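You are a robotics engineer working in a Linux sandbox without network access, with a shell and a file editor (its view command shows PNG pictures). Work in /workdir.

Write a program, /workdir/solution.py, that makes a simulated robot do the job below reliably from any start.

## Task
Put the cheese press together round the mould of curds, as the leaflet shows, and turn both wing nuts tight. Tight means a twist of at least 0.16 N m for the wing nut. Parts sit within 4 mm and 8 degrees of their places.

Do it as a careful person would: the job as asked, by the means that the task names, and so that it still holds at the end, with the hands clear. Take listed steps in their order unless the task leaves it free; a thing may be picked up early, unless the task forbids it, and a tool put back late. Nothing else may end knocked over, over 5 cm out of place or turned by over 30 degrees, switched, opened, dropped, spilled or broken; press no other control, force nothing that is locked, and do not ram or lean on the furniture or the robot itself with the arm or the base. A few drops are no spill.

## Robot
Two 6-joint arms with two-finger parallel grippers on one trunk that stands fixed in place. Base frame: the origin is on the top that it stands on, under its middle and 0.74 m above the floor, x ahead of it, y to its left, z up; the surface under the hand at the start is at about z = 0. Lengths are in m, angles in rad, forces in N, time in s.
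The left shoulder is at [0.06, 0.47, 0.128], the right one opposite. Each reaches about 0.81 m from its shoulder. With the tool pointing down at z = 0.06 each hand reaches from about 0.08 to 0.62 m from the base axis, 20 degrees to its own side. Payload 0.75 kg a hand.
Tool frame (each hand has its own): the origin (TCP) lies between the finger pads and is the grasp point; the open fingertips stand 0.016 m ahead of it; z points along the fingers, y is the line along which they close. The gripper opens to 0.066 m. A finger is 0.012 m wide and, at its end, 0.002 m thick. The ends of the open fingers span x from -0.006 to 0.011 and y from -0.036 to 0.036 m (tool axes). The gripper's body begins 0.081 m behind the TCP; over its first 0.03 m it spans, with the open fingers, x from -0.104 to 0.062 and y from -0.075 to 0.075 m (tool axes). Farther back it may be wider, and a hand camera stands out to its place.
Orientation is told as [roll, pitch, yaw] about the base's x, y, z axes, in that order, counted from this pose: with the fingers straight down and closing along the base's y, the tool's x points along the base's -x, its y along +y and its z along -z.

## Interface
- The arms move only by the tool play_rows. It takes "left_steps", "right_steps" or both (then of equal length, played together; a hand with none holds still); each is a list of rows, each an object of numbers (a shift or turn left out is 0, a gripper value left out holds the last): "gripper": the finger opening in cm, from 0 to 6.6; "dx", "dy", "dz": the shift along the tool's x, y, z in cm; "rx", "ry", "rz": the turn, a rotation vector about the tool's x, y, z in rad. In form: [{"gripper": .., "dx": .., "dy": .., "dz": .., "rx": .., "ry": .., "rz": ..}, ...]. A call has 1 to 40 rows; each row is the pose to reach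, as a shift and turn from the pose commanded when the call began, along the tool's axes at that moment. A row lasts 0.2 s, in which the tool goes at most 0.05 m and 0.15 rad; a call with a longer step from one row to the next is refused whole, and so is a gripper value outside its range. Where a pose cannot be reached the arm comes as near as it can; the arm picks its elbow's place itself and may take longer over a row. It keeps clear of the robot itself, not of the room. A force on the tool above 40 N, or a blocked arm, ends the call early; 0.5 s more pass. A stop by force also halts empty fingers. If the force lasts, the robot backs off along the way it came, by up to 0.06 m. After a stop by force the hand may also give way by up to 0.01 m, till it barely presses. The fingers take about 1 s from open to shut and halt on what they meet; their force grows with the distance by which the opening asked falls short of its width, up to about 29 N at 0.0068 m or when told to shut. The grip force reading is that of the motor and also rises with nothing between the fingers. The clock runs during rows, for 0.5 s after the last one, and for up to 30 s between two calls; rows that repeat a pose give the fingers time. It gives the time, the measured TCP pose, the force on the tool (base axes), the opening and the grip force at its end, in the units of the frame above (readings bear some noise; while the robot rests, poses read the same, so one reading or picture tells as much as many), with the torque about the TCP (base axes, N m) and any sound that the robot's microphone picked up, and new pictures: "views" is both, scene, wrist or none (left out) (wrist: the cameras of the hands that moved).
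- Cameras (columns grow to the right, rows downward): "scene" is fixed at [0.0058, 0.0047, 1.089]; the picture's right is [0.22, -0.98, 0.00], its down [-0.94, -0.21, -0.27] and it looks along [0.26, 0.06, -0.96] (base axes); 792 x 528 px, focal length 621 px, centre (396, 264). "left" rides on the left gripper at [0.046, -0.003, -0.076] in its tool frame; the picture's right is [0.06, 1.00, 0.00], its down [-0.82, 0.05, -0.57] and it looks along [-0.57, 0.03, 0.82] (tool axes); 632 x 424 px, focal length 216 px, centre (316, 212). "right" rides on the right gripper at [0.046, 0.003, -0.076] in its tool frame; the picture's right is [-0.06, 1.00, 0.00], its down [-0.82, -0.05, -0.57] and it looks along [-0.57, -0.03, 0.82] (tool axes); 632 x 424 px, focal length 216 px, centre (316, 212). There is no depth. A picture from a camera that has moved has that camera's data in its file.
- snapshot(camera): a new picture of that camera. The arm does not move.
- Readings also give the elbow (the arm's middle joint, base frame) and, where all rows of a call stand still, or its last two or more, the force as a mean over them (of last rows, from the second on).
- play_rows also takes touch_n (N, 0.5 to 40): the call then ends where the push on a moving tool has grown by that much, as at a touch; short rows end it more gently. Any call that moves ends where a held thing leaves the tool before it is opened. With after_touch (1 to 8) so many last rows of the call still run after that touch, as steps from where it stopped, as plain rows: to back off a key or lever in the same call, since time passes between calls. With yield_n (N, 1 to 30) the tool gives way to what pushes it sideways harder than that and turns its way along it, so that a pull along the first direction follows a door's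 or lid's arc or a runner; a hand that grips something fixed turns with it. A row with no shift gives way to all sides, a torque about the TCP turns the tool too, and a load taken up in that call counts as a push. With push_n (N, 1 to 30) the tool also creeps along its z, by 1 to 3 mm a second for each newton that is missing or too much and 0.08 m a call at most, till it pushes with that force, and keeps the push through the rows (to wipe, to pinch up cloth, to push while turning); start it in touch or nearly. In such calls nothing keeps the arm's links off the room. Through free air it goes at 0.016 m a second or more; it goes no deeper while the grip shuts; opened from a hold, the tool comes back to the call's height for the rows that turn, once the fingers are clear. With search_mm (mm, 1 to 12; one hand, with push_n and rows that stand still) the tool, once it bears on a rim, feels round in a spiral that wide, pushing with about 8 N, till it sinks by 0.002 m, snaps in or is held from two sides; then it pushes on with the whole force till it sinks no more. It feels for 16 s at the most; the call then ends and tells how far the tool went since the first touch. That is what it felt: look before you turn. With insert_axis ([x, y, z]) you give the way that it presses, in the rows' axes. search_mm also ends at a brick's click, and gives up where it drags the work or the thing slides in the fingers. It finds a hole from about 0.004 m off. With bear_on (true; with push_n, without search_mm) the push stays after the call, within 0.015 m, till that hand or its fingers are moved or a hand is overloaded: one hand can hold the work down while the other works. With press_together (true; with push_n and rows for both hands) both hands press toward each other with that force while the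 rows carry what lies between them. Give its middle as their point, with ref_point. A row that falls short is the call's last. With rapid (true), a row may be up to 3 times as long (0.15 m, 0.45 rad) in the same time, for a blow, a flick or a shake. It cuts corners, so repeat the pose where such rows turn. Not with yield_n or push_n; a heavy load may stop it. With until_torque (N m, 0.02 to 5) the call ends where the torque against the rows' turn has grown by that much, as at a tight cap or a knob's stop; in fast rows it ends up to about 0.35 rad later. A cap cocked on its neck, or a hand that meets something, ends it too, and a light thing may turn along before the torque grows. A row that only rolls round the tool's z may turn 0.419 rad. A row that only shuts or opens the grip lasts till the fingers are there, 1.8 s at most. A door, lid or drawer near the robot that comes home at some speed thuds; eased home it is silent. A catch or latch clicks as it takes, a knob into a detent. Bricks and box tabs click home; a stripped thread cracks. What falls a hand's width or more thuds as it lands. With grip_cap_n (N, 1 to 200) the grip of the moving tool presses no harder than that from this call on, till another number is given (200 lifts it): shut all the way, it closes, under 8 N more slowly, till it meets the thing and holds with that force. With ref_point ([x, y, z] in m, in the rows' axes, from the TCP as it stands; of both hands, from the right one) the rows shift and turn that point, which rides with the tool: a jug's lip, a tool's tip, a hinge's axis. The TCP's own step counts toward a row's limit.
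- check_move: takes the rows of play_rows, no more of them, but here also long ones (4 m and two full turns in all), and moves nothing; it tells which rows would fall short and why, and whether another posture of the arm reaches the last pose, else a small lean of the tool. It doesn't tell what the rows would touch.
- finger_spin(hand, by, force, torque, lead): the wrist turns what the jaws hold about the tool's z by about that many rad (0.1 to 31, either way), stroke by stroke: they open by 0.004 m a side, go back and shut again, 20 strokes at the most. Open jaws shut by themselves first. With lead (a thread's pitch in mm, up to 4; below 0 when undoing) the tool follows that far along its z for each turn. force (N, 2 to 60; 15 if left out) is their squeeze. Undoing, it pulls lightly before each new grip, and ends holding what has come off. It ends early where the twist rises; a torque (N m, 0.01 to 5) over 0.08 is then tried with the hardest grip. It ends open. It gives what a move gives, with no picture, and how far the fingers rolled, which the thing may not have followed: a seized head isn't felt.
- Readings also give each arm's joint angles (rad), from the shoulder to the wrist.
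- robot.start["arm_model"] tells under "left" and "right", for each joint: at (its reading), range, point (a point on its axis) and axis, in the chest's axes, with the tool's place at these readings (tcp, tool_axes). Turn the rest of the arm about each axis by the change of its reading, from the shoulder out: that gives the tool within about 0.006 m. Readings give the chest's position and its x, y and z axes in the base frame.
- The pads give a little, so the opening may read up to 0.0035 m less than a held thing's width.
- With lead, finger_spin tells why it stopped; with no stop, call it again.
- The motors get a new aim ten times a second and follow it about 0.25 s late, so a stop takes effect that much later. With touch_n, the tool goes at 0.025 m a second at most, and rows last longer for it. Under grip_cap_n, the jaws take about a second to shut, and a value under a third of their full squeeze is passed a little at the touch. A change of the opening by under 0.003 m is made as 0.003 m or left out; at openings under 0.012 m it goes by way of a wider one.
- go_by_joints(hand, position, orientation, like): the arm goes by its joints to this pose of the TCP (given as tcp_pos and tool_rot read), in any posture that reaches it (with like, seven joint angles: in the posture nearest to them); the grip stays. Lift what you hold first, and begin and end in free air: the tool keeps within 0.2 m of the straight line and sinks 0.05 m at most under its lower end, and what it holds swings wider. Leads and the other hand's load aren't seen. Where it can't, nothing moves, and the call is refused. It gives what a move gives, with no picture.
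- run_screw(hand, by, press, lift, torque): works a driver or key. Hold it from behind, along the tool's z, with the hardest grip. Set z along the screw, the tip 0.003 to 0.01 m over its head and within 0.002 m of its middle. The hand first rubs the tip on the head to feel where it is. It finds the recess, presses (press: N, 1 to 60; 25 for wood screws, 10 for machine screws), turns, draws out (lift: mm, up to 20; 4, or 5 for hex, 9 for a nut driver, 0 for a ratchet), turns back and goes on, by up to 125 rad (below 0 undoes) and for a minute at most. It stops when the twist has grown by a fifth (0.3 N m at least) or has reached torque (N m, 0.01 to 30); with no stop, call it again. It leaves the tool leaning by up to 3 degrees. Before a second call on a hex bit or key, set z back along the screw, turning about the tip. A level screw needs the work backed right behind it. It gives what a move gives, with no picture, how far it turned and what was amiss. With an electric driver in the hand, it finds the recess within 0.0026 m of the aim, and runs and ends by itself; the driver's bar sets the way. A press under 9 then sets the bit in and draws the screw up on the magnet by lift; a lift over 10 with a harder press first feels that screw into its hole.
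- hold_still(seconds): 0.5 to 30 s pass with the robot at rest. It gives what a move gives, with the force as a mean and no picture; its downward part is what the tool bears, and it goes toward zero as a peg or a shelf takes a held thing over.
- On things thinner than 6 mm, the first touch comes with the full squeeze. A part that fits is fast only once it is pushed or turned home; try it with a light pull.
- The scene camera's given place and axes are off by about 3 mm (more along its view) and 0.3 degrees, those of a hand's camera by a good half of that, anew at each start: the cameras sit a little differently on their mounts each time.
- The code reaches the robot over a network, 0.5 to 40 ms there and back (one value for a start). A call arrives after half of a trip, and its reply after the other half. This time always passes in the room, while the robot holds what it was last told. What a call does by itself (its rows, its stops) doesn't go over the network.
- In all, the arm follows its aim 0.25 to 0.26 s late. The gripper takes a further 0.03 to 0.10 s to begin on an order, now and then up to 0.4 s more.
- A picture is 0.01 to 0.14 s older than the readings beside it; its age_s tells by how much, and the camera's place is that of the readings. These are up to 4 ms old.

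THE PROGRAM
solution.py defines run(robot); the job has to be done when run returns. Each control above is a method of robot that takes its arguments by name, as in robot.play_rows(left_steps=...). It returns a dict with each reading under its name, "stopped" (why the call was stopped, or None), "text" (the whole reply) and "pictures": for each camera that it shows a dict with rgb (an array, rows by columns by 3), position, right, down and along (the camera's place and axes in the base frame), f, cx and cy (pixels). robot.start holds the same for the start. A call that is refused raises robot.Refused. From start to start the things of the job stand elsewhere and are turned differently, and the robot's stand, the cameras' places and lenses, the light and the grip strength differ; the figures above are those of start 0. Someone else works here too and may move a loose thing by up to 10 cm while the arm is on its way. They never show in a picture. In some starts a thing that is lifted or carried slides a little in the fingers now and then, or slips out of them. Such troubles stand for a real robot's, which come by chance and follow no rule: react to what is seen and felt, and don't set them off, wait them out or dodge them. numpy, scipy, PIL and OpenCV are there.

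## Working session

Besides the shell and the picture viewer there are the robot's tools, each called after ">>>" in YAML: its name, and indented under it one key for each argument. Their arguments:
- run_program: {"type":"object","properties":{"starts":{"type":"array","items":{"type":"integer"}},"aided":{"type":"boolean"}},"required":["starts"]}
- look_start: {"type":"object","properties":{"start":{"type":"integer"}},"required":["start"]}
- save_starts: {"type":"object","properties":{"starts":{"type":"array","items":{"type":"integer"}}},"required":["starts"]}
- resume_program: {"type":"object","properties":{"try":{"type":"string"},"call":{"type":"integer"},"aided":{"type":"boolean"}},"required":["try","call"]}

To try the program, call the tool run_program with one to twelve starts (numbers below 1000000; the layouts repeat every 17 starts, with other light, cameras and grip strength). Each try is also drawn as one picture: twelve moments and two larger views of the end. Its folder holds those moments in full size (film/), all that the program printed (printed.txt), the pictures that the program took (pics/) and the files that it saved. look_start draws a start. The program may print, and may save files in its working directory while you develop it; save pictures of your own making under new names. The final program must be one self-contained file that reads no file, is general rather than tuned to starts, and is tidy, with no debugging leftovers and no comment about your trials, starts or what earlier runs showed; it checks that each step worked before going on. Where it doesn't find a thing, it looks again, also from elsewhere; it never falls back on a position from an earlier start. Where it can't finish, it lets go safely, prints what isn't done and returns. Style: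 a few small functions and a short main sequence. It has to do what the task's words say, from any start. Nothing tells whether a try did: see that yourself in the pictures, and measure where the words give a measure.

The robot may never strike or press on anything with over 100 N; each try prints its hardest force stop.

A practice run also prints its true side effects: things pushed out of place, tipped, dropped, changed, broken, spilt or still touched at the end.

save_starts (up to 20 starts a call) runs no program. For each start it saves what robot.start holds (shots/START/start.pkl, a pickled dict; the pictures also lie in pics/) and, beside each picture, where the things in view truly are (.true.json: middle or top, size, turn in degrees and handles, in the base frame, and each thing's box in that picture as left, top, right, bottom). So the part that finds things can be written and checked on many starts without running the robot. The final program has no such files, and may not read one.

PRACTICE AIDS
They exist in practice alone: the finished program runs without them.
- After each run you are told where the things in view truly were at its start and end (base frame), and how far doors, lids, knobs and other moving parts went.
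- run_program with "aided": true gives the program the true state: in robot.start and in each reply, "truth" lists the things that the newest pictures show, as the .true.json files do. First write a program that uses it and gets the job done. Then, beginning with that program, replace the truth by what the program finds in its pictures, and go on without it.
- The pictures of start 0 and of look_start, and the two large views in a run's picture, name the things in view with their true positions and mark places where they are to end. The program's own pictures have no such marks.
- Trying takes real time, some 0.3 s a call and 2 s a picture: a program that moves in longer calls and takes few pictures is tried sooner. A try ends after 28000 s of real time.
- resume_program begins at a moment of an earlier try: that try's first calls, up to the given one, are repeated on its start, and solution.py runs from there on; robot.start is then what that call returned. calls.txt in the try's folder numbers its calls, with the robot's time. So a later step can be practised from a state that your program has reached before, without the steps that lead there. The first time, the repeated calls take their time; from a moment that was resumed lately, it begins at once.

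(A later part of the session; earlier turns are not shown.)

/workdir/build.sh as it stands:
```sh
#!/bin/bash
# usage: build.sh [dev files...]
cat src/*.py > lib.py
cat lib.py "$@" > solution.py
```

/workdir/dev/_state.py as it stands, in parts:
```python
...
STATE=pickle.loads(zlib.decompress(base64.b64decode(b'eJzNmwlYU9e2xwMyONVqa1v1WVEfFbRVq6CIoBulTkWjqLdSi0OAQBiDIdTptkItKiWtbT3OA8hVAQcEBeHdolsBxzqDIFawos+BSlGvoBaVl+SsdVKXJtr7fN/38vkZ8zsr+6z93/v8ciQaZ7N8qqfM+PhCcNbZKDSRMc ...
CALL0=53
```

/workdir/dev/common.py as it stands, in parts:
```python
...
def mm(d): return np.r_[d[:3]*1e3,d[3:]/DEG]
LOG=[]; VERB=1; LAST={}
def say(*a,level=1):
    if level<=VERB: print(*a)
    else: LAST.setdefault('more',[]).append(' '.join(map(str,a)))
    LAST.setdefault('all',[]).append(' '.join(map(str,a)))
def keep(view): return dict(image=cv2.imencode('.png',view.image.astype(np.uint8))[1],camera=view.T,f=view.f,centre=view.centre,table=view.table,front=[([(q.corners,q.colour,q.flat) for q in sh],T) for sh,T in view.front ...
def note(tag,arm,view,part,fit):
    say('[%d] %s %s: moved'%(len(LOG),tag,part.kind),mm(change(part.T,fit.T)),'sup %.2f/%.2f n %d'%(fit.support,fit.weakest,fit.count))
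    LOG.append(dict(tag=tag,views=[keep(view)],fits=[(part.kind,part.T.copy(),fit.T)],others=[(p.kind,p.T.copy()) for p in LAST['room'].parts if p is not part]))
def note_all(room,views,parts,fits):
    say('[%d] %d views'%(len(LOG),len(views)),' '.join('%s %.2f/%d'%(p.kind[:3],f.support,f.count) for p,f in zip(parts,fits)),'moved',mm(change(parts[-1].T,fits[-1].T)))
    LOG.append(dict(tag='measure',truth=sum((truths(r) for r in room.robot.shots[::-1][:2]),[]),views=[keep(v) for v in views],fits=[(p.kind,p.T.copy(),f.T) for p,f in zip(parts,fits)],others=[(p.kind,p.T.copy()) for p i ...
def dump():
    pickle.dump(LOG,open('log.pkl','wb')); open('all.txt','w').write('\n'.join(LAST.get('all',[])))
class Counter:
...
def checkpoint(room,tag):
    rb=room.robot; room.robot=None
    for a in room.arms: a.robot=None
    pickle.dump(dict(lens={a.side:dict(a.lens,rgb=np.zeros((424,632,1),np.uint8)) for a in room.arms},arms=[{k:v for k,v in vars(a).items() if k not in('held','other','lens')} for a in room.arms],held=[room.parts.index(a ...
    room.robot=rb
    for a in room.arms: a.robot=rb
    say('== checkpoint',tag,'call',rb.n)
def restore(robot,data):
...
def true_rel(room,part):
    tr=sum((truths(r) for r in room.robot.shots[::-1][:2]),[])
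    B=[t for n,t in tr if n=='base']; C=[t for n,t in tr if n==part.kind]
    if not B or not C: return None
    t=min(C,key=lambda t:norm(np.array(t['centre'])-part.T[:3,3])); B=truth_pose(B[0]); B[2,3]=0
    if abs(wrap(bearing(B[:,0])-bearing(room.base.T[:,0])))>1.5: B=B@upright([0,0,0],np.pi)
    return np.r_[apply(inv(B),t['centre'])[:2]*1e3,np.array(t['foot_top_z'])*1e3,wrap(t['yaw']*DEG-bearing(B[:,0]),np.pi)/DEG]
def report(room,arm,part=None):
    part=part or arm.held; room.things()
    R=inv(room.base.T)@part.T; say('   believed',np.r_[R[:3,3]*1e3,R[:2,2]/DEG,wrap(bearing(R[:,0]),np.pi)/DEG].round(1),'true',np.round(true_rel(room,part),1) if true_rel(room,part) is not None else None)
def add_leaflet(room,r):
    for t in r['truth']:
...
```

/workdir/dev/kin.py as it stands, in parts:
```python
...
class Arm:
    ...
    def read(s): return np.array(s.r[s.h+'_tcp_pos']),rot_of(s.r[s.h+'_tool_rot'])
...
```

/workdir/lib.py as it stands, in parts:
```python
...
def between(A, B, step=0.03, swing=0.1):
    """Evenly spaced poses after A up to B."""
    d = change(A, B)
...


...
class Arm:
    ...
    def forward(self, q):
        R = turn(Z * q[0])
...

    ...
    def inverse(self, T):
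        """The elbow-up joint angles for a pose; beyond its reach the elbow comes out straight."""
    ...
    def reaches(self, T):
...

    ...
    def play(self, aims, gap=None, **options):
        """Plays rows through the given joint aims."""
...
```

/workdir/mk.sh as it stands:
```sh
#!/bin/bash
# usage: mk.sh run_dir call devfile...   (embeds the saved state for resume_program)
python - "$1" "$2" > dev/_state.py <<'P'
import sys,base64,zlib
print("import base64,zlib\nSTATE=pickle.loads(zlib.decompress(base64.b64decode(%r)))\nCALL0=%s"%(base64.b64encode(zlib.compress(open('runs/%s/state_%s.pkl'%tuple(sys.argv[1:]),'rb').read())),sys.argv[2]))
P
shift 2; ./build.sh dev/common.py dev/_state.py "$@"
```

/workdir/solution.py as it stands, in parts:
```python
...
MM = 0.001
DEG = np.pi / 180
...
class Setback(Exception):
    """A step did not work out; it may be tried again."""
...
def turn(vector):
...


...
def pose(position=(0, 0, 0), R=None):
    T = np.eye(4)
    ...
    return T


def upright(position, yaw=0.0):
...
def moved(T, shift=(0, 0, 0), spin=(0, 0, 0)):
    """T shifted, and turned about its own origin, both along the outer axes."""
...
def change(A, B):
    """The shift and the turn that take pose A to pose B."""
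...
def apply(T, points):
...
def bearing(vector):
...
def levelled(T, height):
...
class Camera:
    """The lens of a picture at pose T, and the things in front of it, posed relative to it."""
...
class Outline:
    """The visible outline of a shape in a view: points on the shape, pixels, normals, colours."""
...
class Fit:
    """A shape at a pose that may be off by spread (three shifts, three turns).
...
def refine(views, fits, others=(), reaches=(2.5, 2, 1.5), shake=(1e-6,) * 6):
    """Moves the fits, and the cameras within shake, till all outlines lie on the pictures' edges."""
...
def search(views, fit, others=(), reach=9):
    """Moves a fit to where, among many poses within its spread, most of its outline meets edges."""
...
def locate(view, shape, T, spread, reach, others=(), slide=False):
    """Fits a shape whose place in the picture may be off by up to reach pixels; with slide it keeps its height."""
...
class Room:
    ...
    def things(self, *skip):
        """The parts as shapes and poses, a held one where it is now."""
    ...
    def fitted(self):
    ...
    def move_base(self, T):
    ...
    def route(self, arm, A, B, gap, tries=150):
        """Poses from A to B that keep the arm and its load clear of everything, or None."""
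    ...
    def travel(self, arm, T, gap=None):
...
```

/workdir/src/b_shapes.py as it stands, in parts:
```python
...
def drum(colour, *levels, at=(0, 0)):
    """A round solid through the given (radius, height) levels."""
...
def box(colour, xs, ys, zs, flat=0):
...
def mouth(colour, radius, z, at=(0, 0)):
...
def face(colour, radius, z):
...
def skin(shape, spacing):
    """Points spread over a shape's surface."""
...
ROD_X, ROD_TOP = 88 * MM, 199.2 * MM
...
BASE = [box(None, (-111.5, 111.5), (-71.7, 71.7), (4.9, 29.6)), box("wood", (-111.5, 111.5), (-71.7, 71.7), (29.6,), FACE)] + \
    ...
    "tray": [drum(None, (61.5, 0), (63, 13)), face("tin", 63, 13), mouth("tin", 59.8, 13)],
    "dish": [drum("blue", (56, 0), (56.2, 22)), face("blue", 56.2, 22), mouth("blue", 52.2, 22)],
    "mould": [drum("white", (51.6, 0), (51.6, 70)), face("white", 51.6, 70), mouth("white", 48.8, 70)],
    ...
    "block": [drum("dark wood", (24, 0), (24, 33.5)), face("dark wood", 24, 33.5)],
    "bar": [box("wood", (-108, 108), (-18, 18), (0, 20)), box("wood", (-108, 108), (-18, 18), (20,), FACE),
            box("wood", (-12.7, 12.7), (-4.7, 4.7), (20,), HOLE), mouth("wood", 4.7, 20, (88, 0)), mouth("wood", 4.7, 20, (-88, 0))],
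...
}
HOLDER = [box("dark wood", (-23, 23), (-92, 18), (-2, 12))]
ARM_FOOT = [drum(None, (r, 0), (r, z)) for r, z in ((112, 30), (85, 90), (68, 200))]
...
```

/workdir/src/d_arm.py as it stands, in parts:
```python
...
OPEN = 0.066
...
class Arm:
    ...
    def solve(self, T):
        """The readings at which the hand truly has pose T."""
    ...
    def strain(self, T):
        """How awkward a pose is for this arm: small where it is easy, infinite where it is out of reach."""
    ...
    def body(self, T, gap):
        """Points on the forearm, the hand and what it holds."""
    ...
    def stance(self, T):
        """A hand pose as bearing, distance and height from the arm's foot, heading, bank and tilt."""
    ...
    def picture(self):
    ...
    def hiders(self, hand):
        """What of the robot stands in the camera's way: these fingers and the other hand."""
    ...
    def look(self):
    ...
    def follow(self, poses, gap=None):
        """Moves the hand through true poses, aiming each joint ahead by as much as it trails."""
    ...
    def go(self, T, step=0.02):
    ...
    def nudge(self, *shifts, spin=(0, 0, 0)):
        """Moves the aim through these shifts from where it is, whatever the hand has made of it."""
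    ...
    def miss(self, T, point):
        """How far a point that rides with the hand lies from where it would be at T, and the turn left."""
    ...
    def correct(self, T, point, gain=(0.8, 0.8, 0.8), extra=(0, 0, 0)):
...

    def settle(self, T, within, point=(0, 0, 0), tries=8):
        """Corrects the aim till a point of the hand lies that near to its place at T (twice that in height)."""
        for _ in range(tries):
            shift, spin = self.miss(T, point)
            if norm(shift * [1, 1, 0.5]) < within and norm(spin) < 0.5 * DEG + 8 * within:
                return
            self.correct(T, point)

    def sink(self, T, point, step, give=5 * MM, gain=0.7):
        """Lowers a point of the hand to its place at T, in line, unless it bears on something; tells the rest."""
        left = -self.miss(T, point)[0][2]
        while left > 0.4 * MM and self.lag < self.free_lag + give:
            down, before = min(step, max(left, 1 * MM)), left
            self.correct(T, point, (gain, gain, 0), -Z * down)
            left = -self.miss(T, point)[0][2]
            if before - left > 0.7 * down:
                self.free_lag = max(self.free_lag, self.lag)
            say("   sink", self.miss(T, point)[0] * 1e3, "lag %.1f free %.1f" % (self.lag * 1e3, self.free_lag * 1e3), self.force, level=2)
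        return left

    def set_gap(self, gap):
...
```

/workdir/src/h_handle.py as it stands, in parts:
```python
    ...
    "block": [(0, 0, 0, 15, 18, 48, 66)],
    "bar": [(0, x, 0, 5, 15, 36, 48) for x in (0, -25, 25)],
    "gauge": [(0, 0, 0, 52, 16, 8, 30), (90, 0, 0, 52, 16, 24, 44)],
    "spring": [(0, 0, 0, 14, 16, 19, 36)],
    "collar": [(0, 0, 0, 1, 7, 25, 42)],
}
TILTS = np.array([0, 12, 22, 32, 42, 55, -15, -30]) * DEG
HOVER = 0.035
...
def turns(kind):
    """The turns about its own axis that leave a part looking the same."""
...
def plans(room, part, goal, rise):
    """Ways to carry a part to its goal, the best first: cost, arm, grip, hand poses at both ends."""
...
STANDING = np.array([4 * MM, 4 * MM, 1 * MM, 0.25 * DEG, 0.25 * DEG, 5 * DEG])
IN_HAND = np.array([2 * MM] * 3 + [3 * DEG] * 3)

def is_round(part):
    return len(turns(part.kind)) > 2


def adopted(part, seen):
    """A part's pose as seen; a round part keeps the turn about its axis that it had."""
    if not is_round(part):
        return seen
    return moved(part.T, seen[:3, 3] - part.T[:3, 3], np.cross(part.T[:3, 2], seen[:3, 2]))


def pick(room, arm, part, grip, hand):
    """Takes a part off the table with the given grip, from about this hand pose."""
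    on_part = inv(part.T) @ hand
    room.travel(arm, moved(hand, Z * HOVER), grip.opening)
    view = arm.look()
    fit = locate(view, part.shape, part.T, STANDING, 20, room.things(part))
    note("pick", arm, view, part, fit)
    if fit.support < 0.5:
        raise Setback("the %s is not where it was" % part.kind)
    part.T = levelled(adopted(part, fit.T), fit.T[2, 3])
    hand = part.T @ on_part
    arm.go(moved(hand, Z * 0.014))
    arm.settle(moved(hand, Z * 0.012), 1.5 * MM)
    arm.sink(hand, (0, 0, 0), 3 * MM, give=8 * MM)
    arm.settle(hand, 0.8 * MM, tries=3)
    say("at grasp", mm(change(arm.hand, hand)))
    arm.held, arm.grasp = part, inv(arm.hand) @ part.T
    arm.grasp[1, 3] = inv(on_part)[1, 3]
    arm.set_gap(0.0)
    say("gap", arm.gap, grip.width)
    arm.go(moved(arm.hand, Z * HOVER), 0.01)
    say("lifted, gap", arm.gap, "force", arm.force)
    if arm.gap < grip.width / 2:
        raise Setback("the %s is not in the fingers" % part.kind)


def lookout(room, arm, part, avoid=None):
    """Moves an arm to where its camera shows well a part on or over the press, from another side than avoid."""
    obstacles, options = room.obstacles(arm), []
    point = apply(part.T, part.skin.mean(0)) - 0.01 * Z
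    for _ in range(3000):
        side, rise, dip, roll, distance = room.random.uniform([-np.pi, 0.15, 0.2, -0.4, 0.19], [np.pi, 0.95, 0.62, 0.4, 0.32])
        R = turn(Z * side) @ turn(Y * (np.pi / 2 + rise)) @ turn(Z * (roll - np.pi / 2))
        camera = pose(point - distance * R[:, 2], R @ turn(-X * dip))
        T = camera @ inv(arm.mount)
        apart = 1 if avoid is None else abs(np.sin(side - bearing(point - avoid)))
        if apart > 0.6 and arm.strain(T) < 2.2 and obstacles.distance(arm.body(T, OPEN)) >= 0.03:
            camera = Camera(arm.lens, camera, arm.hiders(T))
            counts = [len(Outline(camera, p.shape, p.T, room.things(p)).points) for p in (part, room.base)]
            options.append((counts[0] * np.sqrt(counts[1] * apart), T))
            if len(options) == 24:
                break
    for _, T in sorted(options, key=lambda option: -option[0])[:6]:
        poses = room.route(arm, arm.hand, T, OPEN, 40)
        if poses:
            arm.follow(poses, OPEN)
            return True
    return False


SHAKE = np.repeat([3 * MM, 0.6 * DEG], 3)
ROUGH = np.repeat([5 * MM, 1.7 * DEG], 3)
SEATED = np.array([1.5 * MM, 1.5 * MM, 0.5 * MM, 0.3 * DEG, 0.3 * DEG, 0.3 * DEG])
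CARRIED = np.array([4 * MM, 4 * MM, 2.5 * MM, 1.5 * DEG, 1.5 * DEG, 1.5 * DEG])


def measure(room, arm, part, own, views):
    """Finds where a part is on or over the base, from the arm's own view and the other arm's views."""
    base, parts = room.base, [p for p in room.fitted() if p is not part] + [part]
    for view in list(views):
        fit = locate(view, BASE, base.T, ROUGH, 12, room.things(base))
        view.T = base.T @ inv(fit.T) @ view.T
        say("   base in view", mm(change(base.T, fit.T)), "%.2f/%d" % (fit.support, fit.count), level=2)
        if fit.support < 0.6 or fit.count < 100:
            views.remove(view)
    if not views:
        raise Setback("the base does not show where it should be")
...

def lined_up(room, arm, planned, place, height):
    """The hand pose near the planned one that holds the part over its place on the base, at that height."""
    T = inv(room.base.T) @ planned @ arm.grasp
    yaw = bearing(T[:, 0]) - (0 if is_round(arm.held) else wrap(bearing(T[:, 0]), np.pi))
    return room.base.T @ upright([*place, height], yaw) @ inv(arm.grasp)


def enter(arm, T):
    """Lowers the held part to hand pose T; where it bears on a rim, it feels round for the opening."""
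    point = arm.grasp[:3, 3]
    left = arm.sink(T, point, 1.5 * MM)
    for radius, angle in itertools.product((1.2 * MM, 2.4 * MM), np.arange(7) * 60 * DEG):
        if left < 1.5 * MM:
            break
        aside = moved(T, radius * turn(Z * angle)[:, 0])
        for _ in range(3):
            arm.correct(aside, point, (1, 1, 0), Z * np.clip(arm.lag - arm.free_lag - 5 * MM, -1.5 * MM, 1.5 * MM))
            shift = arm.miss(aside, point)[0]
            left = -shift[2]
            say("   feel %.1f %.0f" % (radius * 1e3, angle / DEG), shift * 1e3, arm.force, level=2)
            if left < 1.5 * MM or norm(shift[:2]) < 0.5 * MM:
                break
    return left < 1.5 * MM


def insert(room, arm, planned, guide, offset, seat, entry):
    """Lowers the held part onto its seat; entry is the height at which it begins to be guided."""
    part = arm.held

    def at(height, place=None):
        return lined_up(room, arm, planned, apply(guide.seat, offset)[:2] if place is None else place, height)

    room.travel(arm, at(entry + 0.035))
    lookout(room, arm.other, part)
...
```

```bash
cd /workdir && python - <<'E'
p='src/d_arm.py'; s=open(p).read()
a=s.index("    def settle(self"); b=s.index("    def sink(self")
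s=s[:a]+'''    def settle(self, T, within, point=(0, 0, 0), tries=16):
        """Corrects the aim till a point of the hand lies that near to its place at T (twice that in height)."""
        before = np.full(3, np.inf)
        for _ in range(tries):
            shift, spin = self.miss(T, point)
            off = norm(shift * [1, 1, 0.5])
            if off < within and norm(spin) < 0.5 * DEG + 8 * within:
                break
            stuck = norm(shift - before) < 0.25 * off
            gain = max(0.9, min(0.8 * MM / off, 2)) if stuck else 0.7
            self.correct(T, point, (gain, gain, gain * (abs(shift[2]) > within)))
            before = shift
        say("   settle", _, self.miss(T, point)[0] * 1e3, level=2)

'''+s[b:]
open(p,'w').write(s)

p='src/b_shapes.py'; s=open(p).read()
a=s.index('    "dish": [drum'); b=s.index('    "bar": [box')
s=s[:a]+'''    "dish": [drum("blue", (56.2, 0), (56.5, 22)), face("blue", 56.5, 22), mouth("blue", 52.4, 22)],
    "mould": [drum("white", (52, 0), (52, 70)), face("white", 52, 70), mouth("white", 49, 70)],
    "follower": [drum("wood", (47.9, 0), (47.9, 11.8)), face("wood", 47.9, 11.8),
                 drum("wood", (13, 11.8), (13, 29.6)), face("wood", 13, 29.6)],
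    "block": [drum("dark wood", (24, 0), (24, 33.7)), face("dark wood", 24, 33.7)],
'''+s[b:]
s=s.replace('HOLDER = [box("dark wood", (-23, 23), (-92, 18), (-2, 12))]','HOLDER = [box("dark wood", (-23, 23), (-69, 17), (-2, 11))]')
open(p,'w').write(s)

p='src/h_handle.py'; s=open(p).read()
s=s.replace('''"collar": [(0, 0, 0, 1, 7, 25, 42)],
''','''"collar": [(0, 0, 0, 1, 7, 25, 42)],
    "nut": [(90, 0, 0, 9.5, 10, 40, 56)],
''').replace("for x in (0, -25, 25)]","for x in (0, -25, 25, -55, 55)]")
s=s.replace("TILTS = np.array([0, 12, 22, 32, 42, 55, -15, -30]) * DEG","TILTS = np.array([0, 12, 22, 32, 42, 52, 65, 80, -15, -30, -45, -55, -70]) * DEG")
a=s.index("def is_round(part)"); b=s.index("def lookout(")
s=s[:a]+'''def is_round(part):
    return len(turns(part.kind)) > 2


def adopted(part, seen):
    """A part's pose as seen; a round part keeps the turn about its axis that it had."""
    if not is_round(part):
        return seen
    return moved(part.T, seen[:3, 3] - part.T[:3, 3], np.cross(part.T[:3, 2], seen[:3, 2]))


def confirm(room, arm, part):
    """Corrects the place of a part that rests near the hand, by a look at it."""
    view = arm.look()
    fit = locate(view, part.shape, part.T, STANDING, 20, room.things(part))
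    note("pick", arm, view, part, fit)
    if fit.weakest < 0.42:
        raise Setback("the %s is not where it was" % part.kind)
    step = change(part.T, adopted(part, fit.T))
    part.T = moved(part.T, step[:3], Z * step[5])


def pick(room, arm, part, grip, hand):
    """Takes a part off the table with the given grip, from about this hand pose."""
    on_part = inv(part.T) @ hand
    room.travel(arm, moved(hand, Z * HOVER), grip.opening)
    confirm(room, arm, part)
    arm.go(moved(part.T @ on_part, Z * 0.02))
    arm.settle(moved(part.T @ on_part, Z * 0.018), 1.2 * MM)
    confirm(room, arm, part)
    hand = part.T @ on_part
    arm.settle(moved(hand, Z * 0.016), 1.2 * MM)
    arm.sink(hand, (0, 0, 0), 3 * MM, give=8 * MM)
    arm.settle(hand, 0.7 * MM, tries=6)
    say("at grasp", mm(change(arm.hand, hand)))
    arm.held, arm.grasp = part, inv(arm.hand) @ part.T
    arm.grasp[1, 3] = inv(on_part)[1, 3]
    arm.set_gap(0.0)
    say("gap", arm.gap, grip.width, level=2)
    arm.go(moved(arm.hand, Z * HOVER), 0.01)
    say("lifted, gap", arm.gap, "force", arm.force)
    if not -0.005 < arm.gap - grip.width < 0.004:
        raise Setback("the %s is not in the fingers" % part.kind)


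'''+s[b:]
a=s.index("def lookout("); b=s.index("def lined_up(")
s=s[:a]+'''def lookout(room, arm, part, avoid=None):
    """Moves an arm to where its camera shows well a part on or over the press, from another side than avoid."""
    obstacles, options = room.obstacles(arm), []
    point = apply(part.T, part.skin.mean(0)) - 0.01 * Z
    near = 0.12 + 0.6 * np.ptp(part.skin, axis=0).max()
    for _ in range(4000):
        side, rise, dip, roll, distance = room.random.uniform([-np.pi, 0.15, 0.2, -0.4, near], [np.pi, 0.95, 0.62, 0.4, near + 0.14])
        R = turn(Z * side) @ turn(Y * (np.pi / 2 + rise)) @ turn(Z * (roll - np.pi / 2))
        camera = pose(point - distance * R[:, 2], R @ turn(-X * dip))
        T = camera @ inv(arm.mount)
        apart = 1 if avoid is None else abs(np.sin(side - bearing(point - avoid)))
        if apart > 0.6 and arm.strain(T) < 2.2 and obstacles.distance(arm.body(T, OPEN)) >= 0.03:
            camera = Camera(arm.lens, camera, arm.hiders(T))
            counts = [len(Outline(camera, p.shape, p.T, room.things(p)).points) for p in (part, room.base)]
            options.append((counts[0] * np.sqrt(counts[1] * apart), T))
            if len(options) == 24:
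                break
    for _, T in sorted(options, key=lambda option: -option[0])[:6]:
        poses = room.route(arm, arm.hand, T, OPEN, 40)
        if poses:
            arm.follow(poses, OPEN)
            return True
    return False


SHAKE = np.repeat([3 * MM, 0.6 * DEG], 3)
ROUGH = np.repeat([5 * MM, 1.7 * DEG], 3)
SEATED = np.array([1.2 * MM, 1.2 * MM, 0.5 * MM, 0.3 * DEG, 0.3 * DEG, 0.3 * DEG])
CARRIED = np.array([4 * MM, 4 * MM, 2.5 * MM, 1.5 * DEG, 1.5 * DEG, 2 * DEG])


def press_view(room, arm):
    """A look at the press, with the camera's pose corrected by where the base shows; None if it does not."""
    view = arm.look()
    for reach in (0, 15, 45):
        fit = locate(view, BASE, room.base.T, ROUGH, reach, room.things(room.base))
        say("   base in view", mm(change(room.base.T, fit.T)), "%.2f/%d" % (fit.support, fit.count), level=2)
        if fit.support > 0.66 and fit.count > 100:
            if norm(change(room.base.T, fit.T)[[0, 1, 5]] / [4 * MM, 4 * MM, 2 * DEG]) > 1:
                room.move_base(levelled(fit.T, 0))
            view.T = room.base.T @ inv(fit.T) @ view.T
            return view
    return None


def press_views(room, arm, part, sides):
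    """Views of a part on or over the press from that many sides, the first from where the arm is."""
    views = []
    for attempt in range(sides + 2):
        if attempt == 0 or lookout(room, arm, part, apply(room.base.T, views[0][1][:3, 3]) if views else None):
            view = press_view(room, arm)
            views += [(view, inv(room.base.T) @ view.T)] if view else []
        if len(views) == sides:
            break
    if not views:
        raise Setback("the base does not show where it should be")
    for view, on_base in views:
        view.T = room.base.T @ on_base
    return [view for view, _ in views]


def in_hand(room, arm):
    """Checks by the hand's own camera how the part lies in the fingers; a clear change is taken over."""
    part, view = arm.held, arm.look()
    others = room.things(part)
    fit = locate(view, part.shape, part.T, IN_HAND, 14, others)
    note("in hand", arm, view, part, fit)
    seen = adopted(part, fit.T)
    if fit.weakest > 0.5 and norm(change(part.T, seen) / IN_HAND) > 1:
        arm.grasp = inv(arm.hand) @ seen


def measure(room, arm, part, sides=1):
    """Finds by the other arm's camera how a part lies on or over the base; tells how well it showed."""
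    views = press_views(room, arm.other, part, sides)
    parts = [p for p in room.fitted() if p is not part] + [part]
    fits = [Fit(p.shape, p.T, SEATED * (1e-3 if p is room.base else 1)) for p in parts[:-1]] + [Fit(part.shape, part.T, CARRIED)]
    for p, fit in zip(parts[1:], fits[1:]):
        search(views, fit, room.things(p))
    refine(views, fits, room.things(*parts), shake=SHAKE)
    note_all(room, views, parts, fits)
    for p, fit in zip(parts[1:-1], fits[1:-1]):
        if fit.weakest > 0.55 and fit.count > 150:
            p.seat = levelled(inv(room.base.T) @ adopted(p, fit.T), p.seat[2, 3])
    room.move_base(room.base.T)
    if fits[-1].support > 0.4:
        part.T = adopted(part, fits[-1].T)
        if arm.held:
            arm.grasp = inv(arm.hand) @ part.T
    return fits[-1].support


'''+s[b:]
a=s.index("def insert(")
s=s[:a]+'''def feel_down(arm, T, step, within):
    """Lowers the held part to hand pose T; where it bears on a rim, it feels round for the way on."""
    point = arm.grasp[:3, 3]
    left = arm.sink(T, point, step)
    for radius, angle in itertools.product((1.2 * MM, 2.4 * MM), np.arange(7) * 60 * DEG):
        if left < within:
            break
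        aside = moved(T, radius * turn(Z * angle)[:, 0])
        for _ in range(3):
            arm.correct(aside, point, (1, 1, 0), Z * np.clip(arm.lag - arm.free_lag - 5 * MM, -1.5 * MM, 1.5 * MM))
            shift = arm.miss(aside, point)[0]
            say("   feel %.1f %.0f" % (radius * 1e3, angle / DEG), shift * 1e3, arm.force, level=2)
            if -shift[2] < left - 2 * MM:
                arm.sink(aside, point, step, gain=0.3)
            left = -arm.miss(aside, point)[0][2]
            if left < within or norm(shift[:2]) < 0.5 * MM:
                break
    return left < within


def line_up(room, arm, at, entry):
    """Brings the held part just above the height at which it begins to be guided, in line with its place."""
    part = arm.held
    arm.go(at(entry + 0.018))
    arm.sink(at(entry + 0.007), arm.grasp[:3, 3], 3 * MM)
    if measure(room, arm, part, sides=2) < 0.4:
        raise Setback("the %s does not show where it should be" % part.kind)
    report(room, arm)
    height = np.clip(part.T[2, 3] - 0.001, entry + 0.002, entry + 0.004)
    arm.settle(at(height), 0.4 * MM, arm.grasp[:3, 3])
    say("settled", arm.miss(at(height), arm.grasp[:3, 3])[0] * 1e3)


def let_go(arm, rise=0.04):
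    arm.nudge(Z * 0.003)
    arm.held = None
    arm.set_gap(min(OPEN, arm.gap + 0.014))
    arm.go(moved(arm.hand, Z * rise), 0.01)


def insert(room, arm, planned, guide, seat, entry):
    """Lowers the held part onto its seat; from the height entry on it is led by the guide."""
    part = arm.held

    def at(height, place=None):
        return lined_up(room, arm, planned, (guide.seat @ seat)[:2, 3] if place is None else place, height)

    room.travel(arm, at(entry + 0.035))
    in_hand(room, arm)
    lookout(room, arm.other, part)
    measure(room, arm, part)
    report(room, arm)
    for attempt in range(3):
        line_up(room, arm, at, entry)
        if feel_down(arm, at(entry - 0.004), 1.5 * MM, 1.5 * MM):
            say("entered", apply(inv(room.base.T) @ arm.hand, arm.grasp[:3, 3]) * 1e3)
            if feel_down(arm, at(seat[2, 3] - 0.008, seat[:2, 3]), 4 * MM, 0.011):
                break
        measure(room, arm, part)
        report(room, arm)
        arm.go(moved(arm.hand, Z * (entry + 0.025 - part.T[2, 3])), 0.01)
    else:
        raise Setback("the %s does not go in" % part.kind)
    room.things()
    report(room, arm)
    part.seat = levelled(inv(room.base.T) @ part.T, seat[2, 3])
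    room.move_base(room.base.T)
    let_go(arm)
    measure(room, arm, part)
    report(room, arm, part)
    part.seat = levelled(inv(room.base.T) @ part.T, seat[2, 3])
    room.move_base(room.base.T)
'''
a=s.index("def enter("); b=s.index("def feel_down(")
s=s[:a]+s[b:]
open(p,'w').write(s)
p='dev/common.py'; s=open(p).read()
s=s.replace("'%s %.2f/%d'%(p.kind[:3],f.support,f.count)","'%s %.2f/%.2f/%d'%(p.kind[:3],f.support,f.weakest,f.count)")
s=s.replace("def report(room,arm,part=None):\n    part=part or arm.held; room.things()","def report(room,arm,part=None,fresh=False):\n    part=part or arm.held; room.things()\n    if fresh: arm.other.picture()")
open(p,'w').write(s)
E
cat > dev/e9.py <<'E'
def run(robot):
    robot=Counter(robot)
    try:
        robot.n=CALL0; room=restore(robot,STATE); len(room.fixed)<5 and add_leaflet(room,robot.snapshot(camera='scene'))
        P=[]
        for x in (ROD_X,-ROD_X):
          for yaw in range(0,180,15):
            seat=upright([x,0,.197],yaw*DEG)
            P+=[(*p,part,seat) for part in room.parts if part.kind=='nut' for p in plans(room,part,room.base.T@seat,.03)]
        P.sort(key=lambda p:p[0])
        for cost,arm,grip,start,end,part,seat in P[:4]: say('##',arm.side,'cost %.2f'%cost,'pick',np.degrees(arm.stance(start)[3:]).round(),'put',np.degrees(arm.stance(end)[3:]).round())
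        cost,arm,grip,start,end,part,seat=P[0]
        pick(room,arm,part,grip,start)
        def at(h,spin=0): 
            T=inv(room.base.T)@end@arm.grasp
            return room.base.T@upright([*seat[:2,3],h],bearing(T[:,0])+spin)@inv(arm.grasp)
        room.travel(arm,at(ROD_TOP+.03)); in_hand(room,arm); lookout(room,arm.other,part); measure(room,arm,part); report(room,arm)
        line_up(room,arm,at,ROD_TOP); in_hand(room,arm); checkpoint(room,'over rod')
        left=arm.sink(at(ROD_TOP-.012),arm.grasp[:3,3],1*MM); say('left',left,arm.force); measure(room,arm,part); report(room,arm); arm.picture()
        checkpoint(room,'on rod')
    finally: dump()
E
./mk.sh 010_start14 53 dev/e9.py; cat > t2.py <<'E'
from solution import *
class R: pass
room=restore(None,STATE); t=time.time(); P=[]
for x in (ROD_X,-ROD_X):
  for yaw in range(0,180,15):
    seat=upright([x,0,.197],yaw*DEG)
    P+=[(*p,part,seat) for part in room.parts if part.kind=='nut' for p in plans(room,part,room.base.T@seat,.03)]
P.sort(key=lambda p:p[0]); print(len(P),time.time()-t)
for cost,arm,grip,start,end,part,seat in P[:40:4]: say('##',arm.side,'cost %.2f'%cost,'pick',np.degrees(arm.stance(start)[3:]).round(),'put',np.degrees(arm.stance(end)[3:]).round(),np.degrees(arm.solve(start)).round(),np.degrees(arm.solve(end)).round())
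E
python t2.py
```

```text
71 1.4837398529052734
## left cost 3.83 pick [ 84.  -0. -25.] put [-48.   0.  65.] [-60.   3. 136. -32.  54. -50.] [-35. -10. 125. -75.  67. 106.]
## left cost 3.91 pick [ 84.  -0. -25.] put [-32.   0.  65.] [-60.   3. 136. -32.  54. -50.] [-39. -19. 134. -81.  50. 100.]
## left cost 3.96 pick [ 84.  -0. -25.] put [-78.   0.  65.] [-60.   3. 136. -32.  54. -50.] [-35.   8. 105. -64.  93. 114.]
## left cost 4.14 pick [ 84.  -0. -25.] put [-17.   0.  65.] [-60.   3. 136. -32.  54. -50.] [-48. -26. 139. -84.  29.  91.]
## left cost 4.22 pick [-95.   0.  35.] put [117.   0. -55.] [-55.   7. 134. -38.  61. 139.] [-37.  -3. 112. -60.  78. -78.]
## left cost 4.32 pick [ 84.  -0. -25.] put [14.  0. 65.] [-60.   3. 136. -32.  54. -50.] [-77. -27. 140.  76.  23. -94.]
## left cost 4.40 pick [-95.   0.  35.] put [-151.    0.  -55.] [-55.   7. 134. -38.  61. 139.] [-85. -21. 130.  56.  45.  95.]
## left cost 4.51 pick [-95.   0.  35.] put [-156.    0.  -55.] [-55.   7. 134. -38.  61. 139.] [-85.   6. 101.  49.  34. 109.]
## left cost 4.63 pick [-95.   0.  20.] put [-120.    0.  -70.] [-65.   0. 137. -28.  51. 123.] [-97.  -1. 120.  69.  80.  59.]
## left cost 4.73 pick [-95.   0.  20.] put [127.   0. -70.] [-65.   0. 137. -28.  51. 123.] [-53.  19.  92. -80.  66. -78.]
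```

>>> resume_program:
  try: "010_start14"
  call: 53
  aided: true

```text
start 14: the program crashed; ended at 149 s after 20 calls; force stops 0; side effects: none; picture: runs/018_start14/film.png
truly, at the start (base frame, m): cheese press base middle [0.205, 0.041, 0.1], turned -97.0 degrees; drip tray middle [0.373, 0.204, 0.007], turned -91.0 degrees; draining dish middle [0.202, 0.266, 0.011], turned -88.0 degrees; curd mould middle [0.146, -0.204, 0.035], turned -7.0 degrees; wooden follower middle [0.308, -0.406, 0.015], turned -114.0 degrees; pusher block middle [0.315, -0.169, 0.017], turned -9.0 degrees; pressure bar middle [0.339, -0.002, 0.01], turned -83.0 degrees; pressure gauge middle [0.305, 0.375, 0.036], turned -90.0 degrees; press spring middle [0.061, 0.053, 0.015], turned 67.0 degrees; brass collar middle [-0.001, 0.223, 0.004], turned 152.0 degrees; press spring middle [0.058, -0.172, 0.015], turned -69.0 degrees; brass collar middle [0.006, -0.127, 0.004], turned -168.0 degrees; wing nut middle [0.096, 0.22, 0.008], turned 95.0 degrees; wing nut middle [0.196, -0.367, 0.008], turned -16.0 degrees; leaflet middle [0.593, -0.007, 0.133], turned -90.0 degrees; dairy towel middle [0.58, -0.37, 0.008], turned -82.0 degrees
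truly, at the end (base frame, m): cheese press base middle [0.205, 0.041, 0.1], turned -97.0 degrees; drip tray middle [0.373, 0.204, 0.007], turned -91.0 degrees; draining dish middle [0.202, 0.266, 0.011], turned -88.0 degrees; curd mould middle [0.146, -0.204, 0.035], turned -7.0 degrees; wooden follower middle [0.308, -0.406, 0.015], turned -114.0 degrees; pusher block middle [0.315, -0.169, 0.017], turned -9.0 degrees; pressure bar middle [0.339, -0.002, 0.01], turned -83.0 degrees; pressure gauge middle [0.305, 0.375, 0.036], turned -90.0 degrees; press spring middle [0.061, 0.053, 0.015], turned 67.0 degrees; brass collar middle [-0.001, 0.223, 0.004], turned 152.0 degrees; press spring middle [0.058, -0.172, 0.015], turned -69.0 degrees; brass collar middle [0.006, -0.127, 0.004], turned -168.0 degrees; wing nut middle [0.082, 0.227, 0.011], turned 98.0 degrees; wing nut middle [0.196, -0.367, 0.008], turned -16.0 degrees; dairy towel middle [0.58, -0.37, 0.008], turned -82.0 degrees
## left cost 3.83 pick [ 84.  -0. -25.] put [-48.   0.  65.]
## left cost 3.84 pick [ 84.  -0. -25.] put [-37.   0.  65.]
## left cost 3.84 pick [ 84.  -0. -25.] put [-52.   0.  65.]
## left cost 3.88 pick [ 84.  -0. -25.] put [-63.   0.  65.]
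[0] pick nut: moved [ 1.84  0.35 -1.53 -0.46  0.3   0.15] sup 0.92/0.86 n 71
[1] pick nut: moved [ 0.08 -0.    0.06  0.39  0.2   0.02] sup 0.87/0.79 n 81
at grasp [ 0.49  0.08  0.3   0.11 -0.28 -0.33]
lifted, gap 0.0399 force [ 1.2  0.6 -5.9]
Traceback (most recent call last):
  File "solution.py", line 1330, in run
    room.travel(arm,at(ROD_TOP+.03)); in_hand(room,arm); lookout(room,arm.other,part); measure(room,arm,part); report(room,arm)
    ~~~~~~~~~~~^^^^^^^^^^^^^^^^^^^^^
  File "solution.py", line 812, in travel
    arm.follow(poses, gap)
    ~~~~~~~~~~^^^^^^^^^^^^
  File "solution.py", line 648, in follow
    self.play(aims, gap)
    ~~~~~~~~~^^^^^^^^^^^
  File "solution.py", line 635, in play
    raise Setback("the %s arm was %s" % (self.side, reply["stopped"]))
<run_path>.Setback: the left arm was stopped in row 1 (left hand): the held thing left the tool; the commanded pose is now the measured one
```

```bash
cd /workdir && cat runs/018*/calls.txt | tail -8 | cut -c1-260; ls runs/018*/ runs/018*/film runs/018*/pics; python show.py 018 2 0z70 1z70
```

```text
66 141.5 s play_rows
67 142.2 s play_rows
68 142.9 s play_rows
69 143.6 s play_rows
70 145.3 s play_rows
71 146.2 s play_rows
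72 147.5 s play_rows
73 148.7 s play_rows
runs/018_start14/:
all.txt
calls.txt
film
film.png
log.pkl
pics
printed.txt
solution.py

runs/018_start14/film:
00_0s.png
01_15s.png
02_30s.png
03_36s.png
04_49s.png
05_65s.png
06_83s.png
07_98s.png
08_112s.png
09_121s.png
10_135s.png
11_149s.png

runs/018_start14/pics:
071_scene.json
071_scene.png
074_left.json
074_left.png
078_left.json
078_left.png
```

View /workdir/v/s.png

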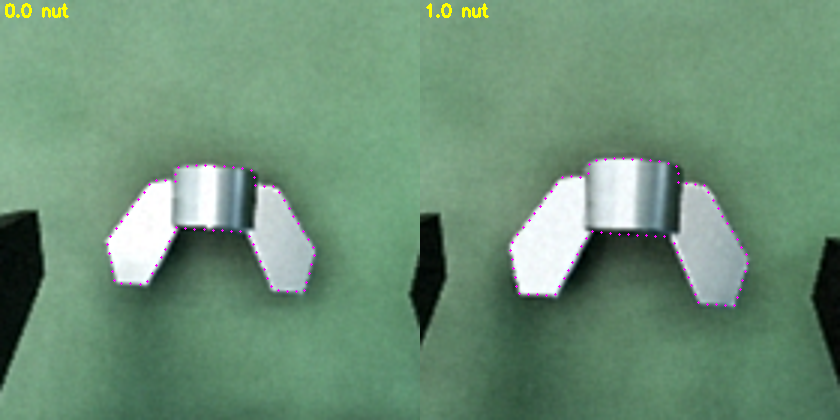

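```bash
cd /workdir && python - <<'E'
s=open('dev/e9.py').read()
s=s.replace("        pick(room,arm,part,grip,start)\n","        pick(room,arm,part,grip,start)\n        for k in range(3): in_hand(room,arm); arm.play([arm.aim]*5); say(arm.gap)\n").replace("P[:4]","P[:1]")
open('dev/e9.py','w').write(s)
E
./mk.sh 010_start14 53 dev/e9.py
```

```text
(no output)
```

>>> resume_program:
  try: "010_start14"
  call: 53
  aided: true

```text
start 14: the program ran to its end; ended at 201 s after 64 calls; force stops 0; side effects: cp nut0 is still touched; picture: runs/019_start14/film.png
truly, at the start (base frame, m): cheese press base middle [0.205, 0.041, 0.1], turned -97.0 degrees; drip tray middle [0.373, 0.204, 0.007], turned -91.0 degrees; draining dish middle [0.202, 0.266, 0.011], turned -88.0 degrees; curd mould middle [0.146, -0.204, 0.035], turned -7.0 degrees; wooden follower middle [0.308, -0.406, 0.015], turned -114.0 degrees; pusher block middle [0.315, -0.169, 0.017], turned -9.0 degrees; pressure bar middle [0.339, -0.002, 0.01], turned -83.0 degrees; pressure gauge middle [0.305, 0.375, 0.036], turned -90.0 degrees; press spring middle [0.061, 0.053, 0.015], turned 67.0 degrees; brass collar middle [-0.001, 0.223, 0.004], turned 152.0 degrees; press spring middle [0.058, -0.172, 0.015], turned -69.0 degrees; brass collar middle [0.006, -0.127, 0.004], turned -168.0 degrees; wing nut middle [0.096, 0.22, 0.008], turned 95.0 degrees; wing nut middle [0.196, -0.367, 0.008], turned -16.0 degrees; leaflet middle [0.593, -0.007, 0.133], turned -90.0 degrees; dairy towel middle [0.58, -0.37, 0.008], turned -82.0 degrees
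truly, at the end (base frame, m): cheese press base middle [0.206, 0.041, 0.1], turned -98.0 degrees; drip tray middle [0.373, 0.204, 0.007], turned -91.0 degrees; draining dish middle [0.202, 0.266, 0.011], turned -88.0 degrees; curd mould middle [0.146, -0.204, 0.035], turned -7.0 degrees; wooden follower middle [0.308, -0.406, 0.015], turned -114.0 degrees; pusher block middle [0.315, -0.169, 0.017], turned -9.0 degrees; pressure bar middle [0.339, -0.002, 0.01], turned -83.0 degrees; pressure gauge middle [0.305, 0.375, 0.036], turned -90.0 degrees; press spring middle [0.061, 0.053, 0.015], turned 67.0 degrees; brass collar middle [-0.001, 0.223, 0.004], turned 152.0 degrees; press spring middle [0.058, -0.172, 0.015], turned -69.0 degrees; brass collar middle [0.006, -0.127, 0.004], turned -168.0 degrees; wing nut middle [0.218, 0.129, 0.209], turned -25.0 degrees; wing nut middle [0.196, -0.367, 0.008], turned -16.0 degrees; leaflet middle [0.593, -0.007, 0.133], turned -90.0 degrees
## left cost 3.83 pick [ 84.  -0. -25.] put [-48.   0.  65.]
[0] pick nut: moved [ 1.62  0.23 -1.84  0.33 -0.35  0.09] sup 0.90/0.81 n 71
[1] pick nut: moved [0.37 0.03 0.73 0.09 0.27 0.17] sup 0.86/0.76 n 81
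at grasp [ 1.34 -0.62  0.51 -0.08  0.05 -0.06]
lifted, gap 0.0384 force [ 0.7  0.6 -6.4]
[2] in hand nut: moved [ 2.15 -0.29  0.17  1.13  0.32  1.56] sup 0.85/0.79 n 81
0.0384
[3] in hand nut: moved [ 0.08 -0.03 -0.18  2.72 -1.62 -0.16] sup 0.88/0.87 n 83
0.0384
[4] in hand nut: moved [ 0.05 -0.    0.44 -2.53  0.75  0.19] sup 0.88/0.84 n 83
0.0384
[5] in hand nut: moved [ 1.18  4.8   0.53  1.3  -1.02 -1.88] sup 0.58/0.44 n 93
[6] 1 views bas 0.89/0.86/463 nut 0.62/0.53/46 moved [-0.71  4.27 -4.9   0.53  1.66 -2.49]
   believed [-93.4  -0.1 220.8   1.1   0.7  76.1] true [-88.8   1.2 223.  246.   73. ]
[7] 2 views bas 0.90/0.86/874 nut 0.60/0.52/107 moved [-0.41 -5.09  3.08  0.02 -0.07 -2.54]
   believed [-82.8  -0.2 208.8   0.    0.   73.7] true [-82.7   0.9 208.  232.   74. ]
settled [-0.18 -0.19  0.6 ]
[8] in hand nut: moved [ 2.03  2.79  2.01 -0.26 -1.6  -6.18] sup 0.57/0.46 n 85
== checkpoint over rod call 105
left 0.011606147503163022 [2.3 6.6 8.4]
[9] 1 views bas 0.92/0.90/408 nut 0.65/0.57/55 moved [-0.93 -2.12  0.5   0.83  1.09 -3.84]
   believed [-85.7   0.2 199.3   0.2   0.8  69.7] true [-88.8  -0.4 198.  220.   73. ]
== checkpoint on rod call 117
```

```bash
cd /workdir && python show.py 019 3 2z70 5z70 8z70 7z40 9z40; grep -n "sink\|settle" runs/019*/all.txt | tail -22 | cut -c1-150
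```

```text
9:   sink [ 0.86 -0.18 -8.19] lag -1.3 free 0.5 [-0.1 -1.9  3.9]
10:   sink [ 0.73 -0.17 -5.55] lag -1.0 free 0.5 [-0.3 -1.9  3.6]
11:   sink [-0.35  0.26 -1.54] lag -2.0 free 0.5 [ 1.  -1.5  3.5]
12:   sink [-1.42  0.6  -0.68] lag -1.4 free 0.5 [ 0.8 -0.8  4. ]
13:   sink [-1.69  0.43  0.39] lag -1.5 free 0.5 [ 1.6 -0.3  5.3]
14:   settle 5 [ 1.34 -0.62  0.51]
28:   sink [ 0.64 -0.94 -4.32] lag -3.3 free -3.3 [-0.7 -0.3  2.6]
29:   sink [ 0.64 -0.28 -2.05] lag -2.7 free -2.7 [2.4 0.4 4.1]
30:   sink [ 0.53 -0.29 -0.95] lag -1.8 free -2.7 [1.4 1.2 4.6]
31:   sink [0.41 0.1  0.46] lag -2.2 free -2.2 [1.2 0.  3.8]
36:   settle 3 [-0.18 -0.19  0.6 ]
37:settled [-0.18 -0.19  0.6 ]
40:   sink [ -0.11  -0.68 -14.52] lag -2.7 free -2.2 [-0.3 -2.5  3.1]
41:   sink [ -0.48  -0.51 -13.68] lag -2.5 free -2.2 [-0.3 -0.7  3.3]
42:   sink [ -0.14  -0.69 -13.15] lag -2.1 free -2.2 [ 0.6 -0.3  4. ]
43:   sink [  0.15  -0.1  -11.59] lag -2.7 free -2.2 [-0.2  2.9  5.8]
44:   sink [ -0.24  -0.23 -11.58] lag -1.7 free -2.2 [0.  4.3 5.7]
45:   sink [ -0.16  -0.21 -11.53] lag -0.8 free -2.2 [0.4 4.2 6.2]
46:   sink [ -0.01  -0.12 -11.55] lag 0.2 free -2.2 [1.4 3.  6.2]
47:   sink [ -0.04   0.01 -11.47] lag 1.1 free -2.2 [-0.7  4.7  7.2]
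48:   sink [ -0.07   0.3  -11.55] lag 2.1 free -2.2 [-1.1  5.8  8.3]
49:   sink [ -0.82   0.19 -11.61] lag 3.1 free -2.2 [2.3 6.6 8.4]
```

View /workdir/v/s.png

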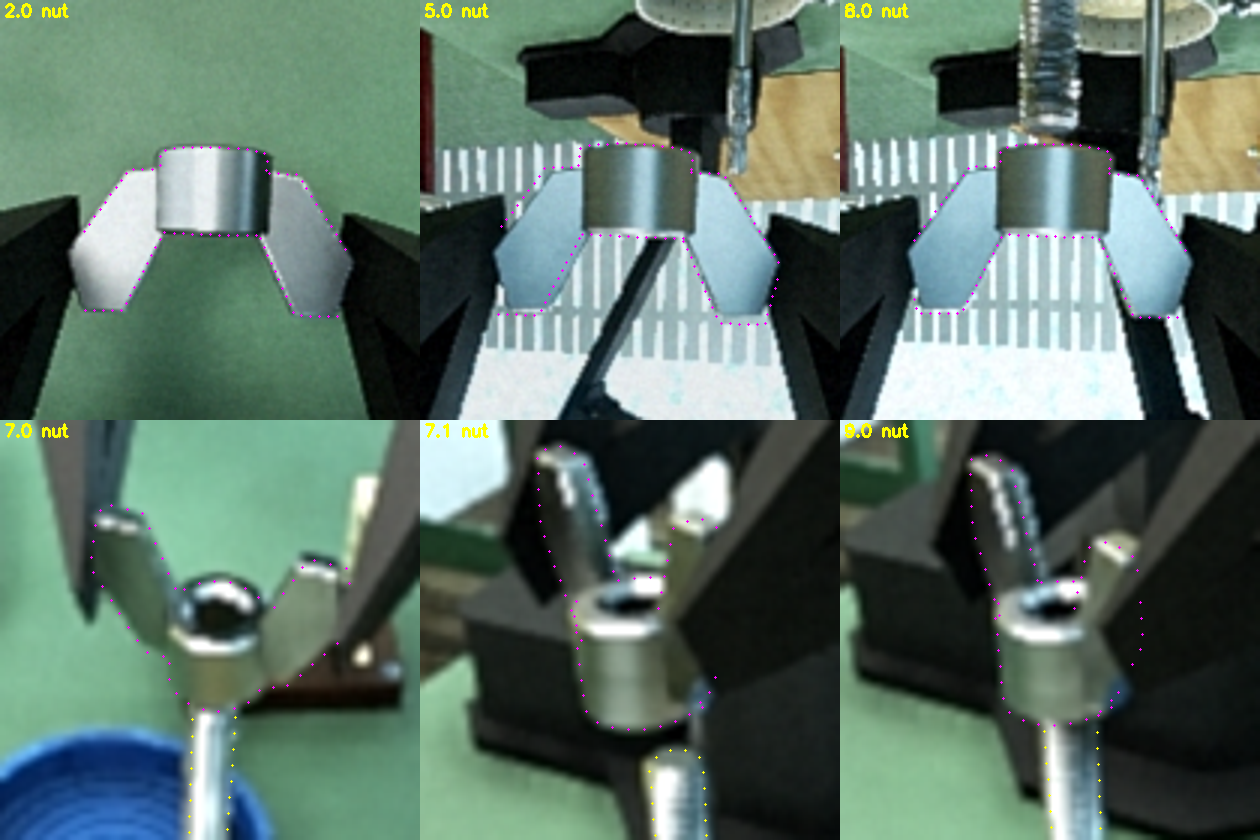

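```bash
cd /workdir && cat > dev/e10.py <<'E'
def run(robot):
    robot=Counter(robot)
    try:
        robot.n=CALL0; room=restore(robot,STATE)
        arm=[a for a in room.arms if a.held][0]; part=arm.held
        def tr(tag):
            arm.other.picture(); v=arm.look(); LOG.append(dict(tag=tag,views=[keep(v)],fits=[('nut',part.T,arm.hand@grasp)],others=[])); say(len(LOG)-1,tag,np.round(true_rel(room,part),1),'gap',arm.gap,'F',arm.force,'Tz',arm.torque[2],'lag %.1f'%(arm.lag*1e3),'z %.1f'%(apply(arm.hand,grasp[:3,3])[2]*1e3))
        grasp=arm.grasp; tr('start')
        arm.nudge(Z*.002); arm.set_gap(.05); tr('opened'); arm.play([arm.aim]*8); tr('waited'); arm.set_gap(0); tr('shut')
        P=arm.hand@grasp
        for k in range(1,7):
            T=moved(P,(0,0,0),-Z*k*10*DEG)@inv(grasp)
            if not arm.reaches(T): say('no reach'); break
            A=arm.forward(arm.aim); c=apply(A,grasp[:3,3]); R=turn(-Z*10*DEG); A2=pose(c+R@(A[:3,3]-c),R@A[:3,:3])
            arm.play([arm.inverse(x) for x in between(A,A2,swing=.05)])
            for _ in range(2): arm.correct(T,grasp[:3,3],(.8,.8,0))
            if k%2==0: tr('turned %d'%(k*10))
        for k in range(4): arm.nudge(Z*.005); tr('pull')
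    finally: dump()
E
./mk.sh 019_start14 117 dev/e10.py
```

```text
(no output)
```

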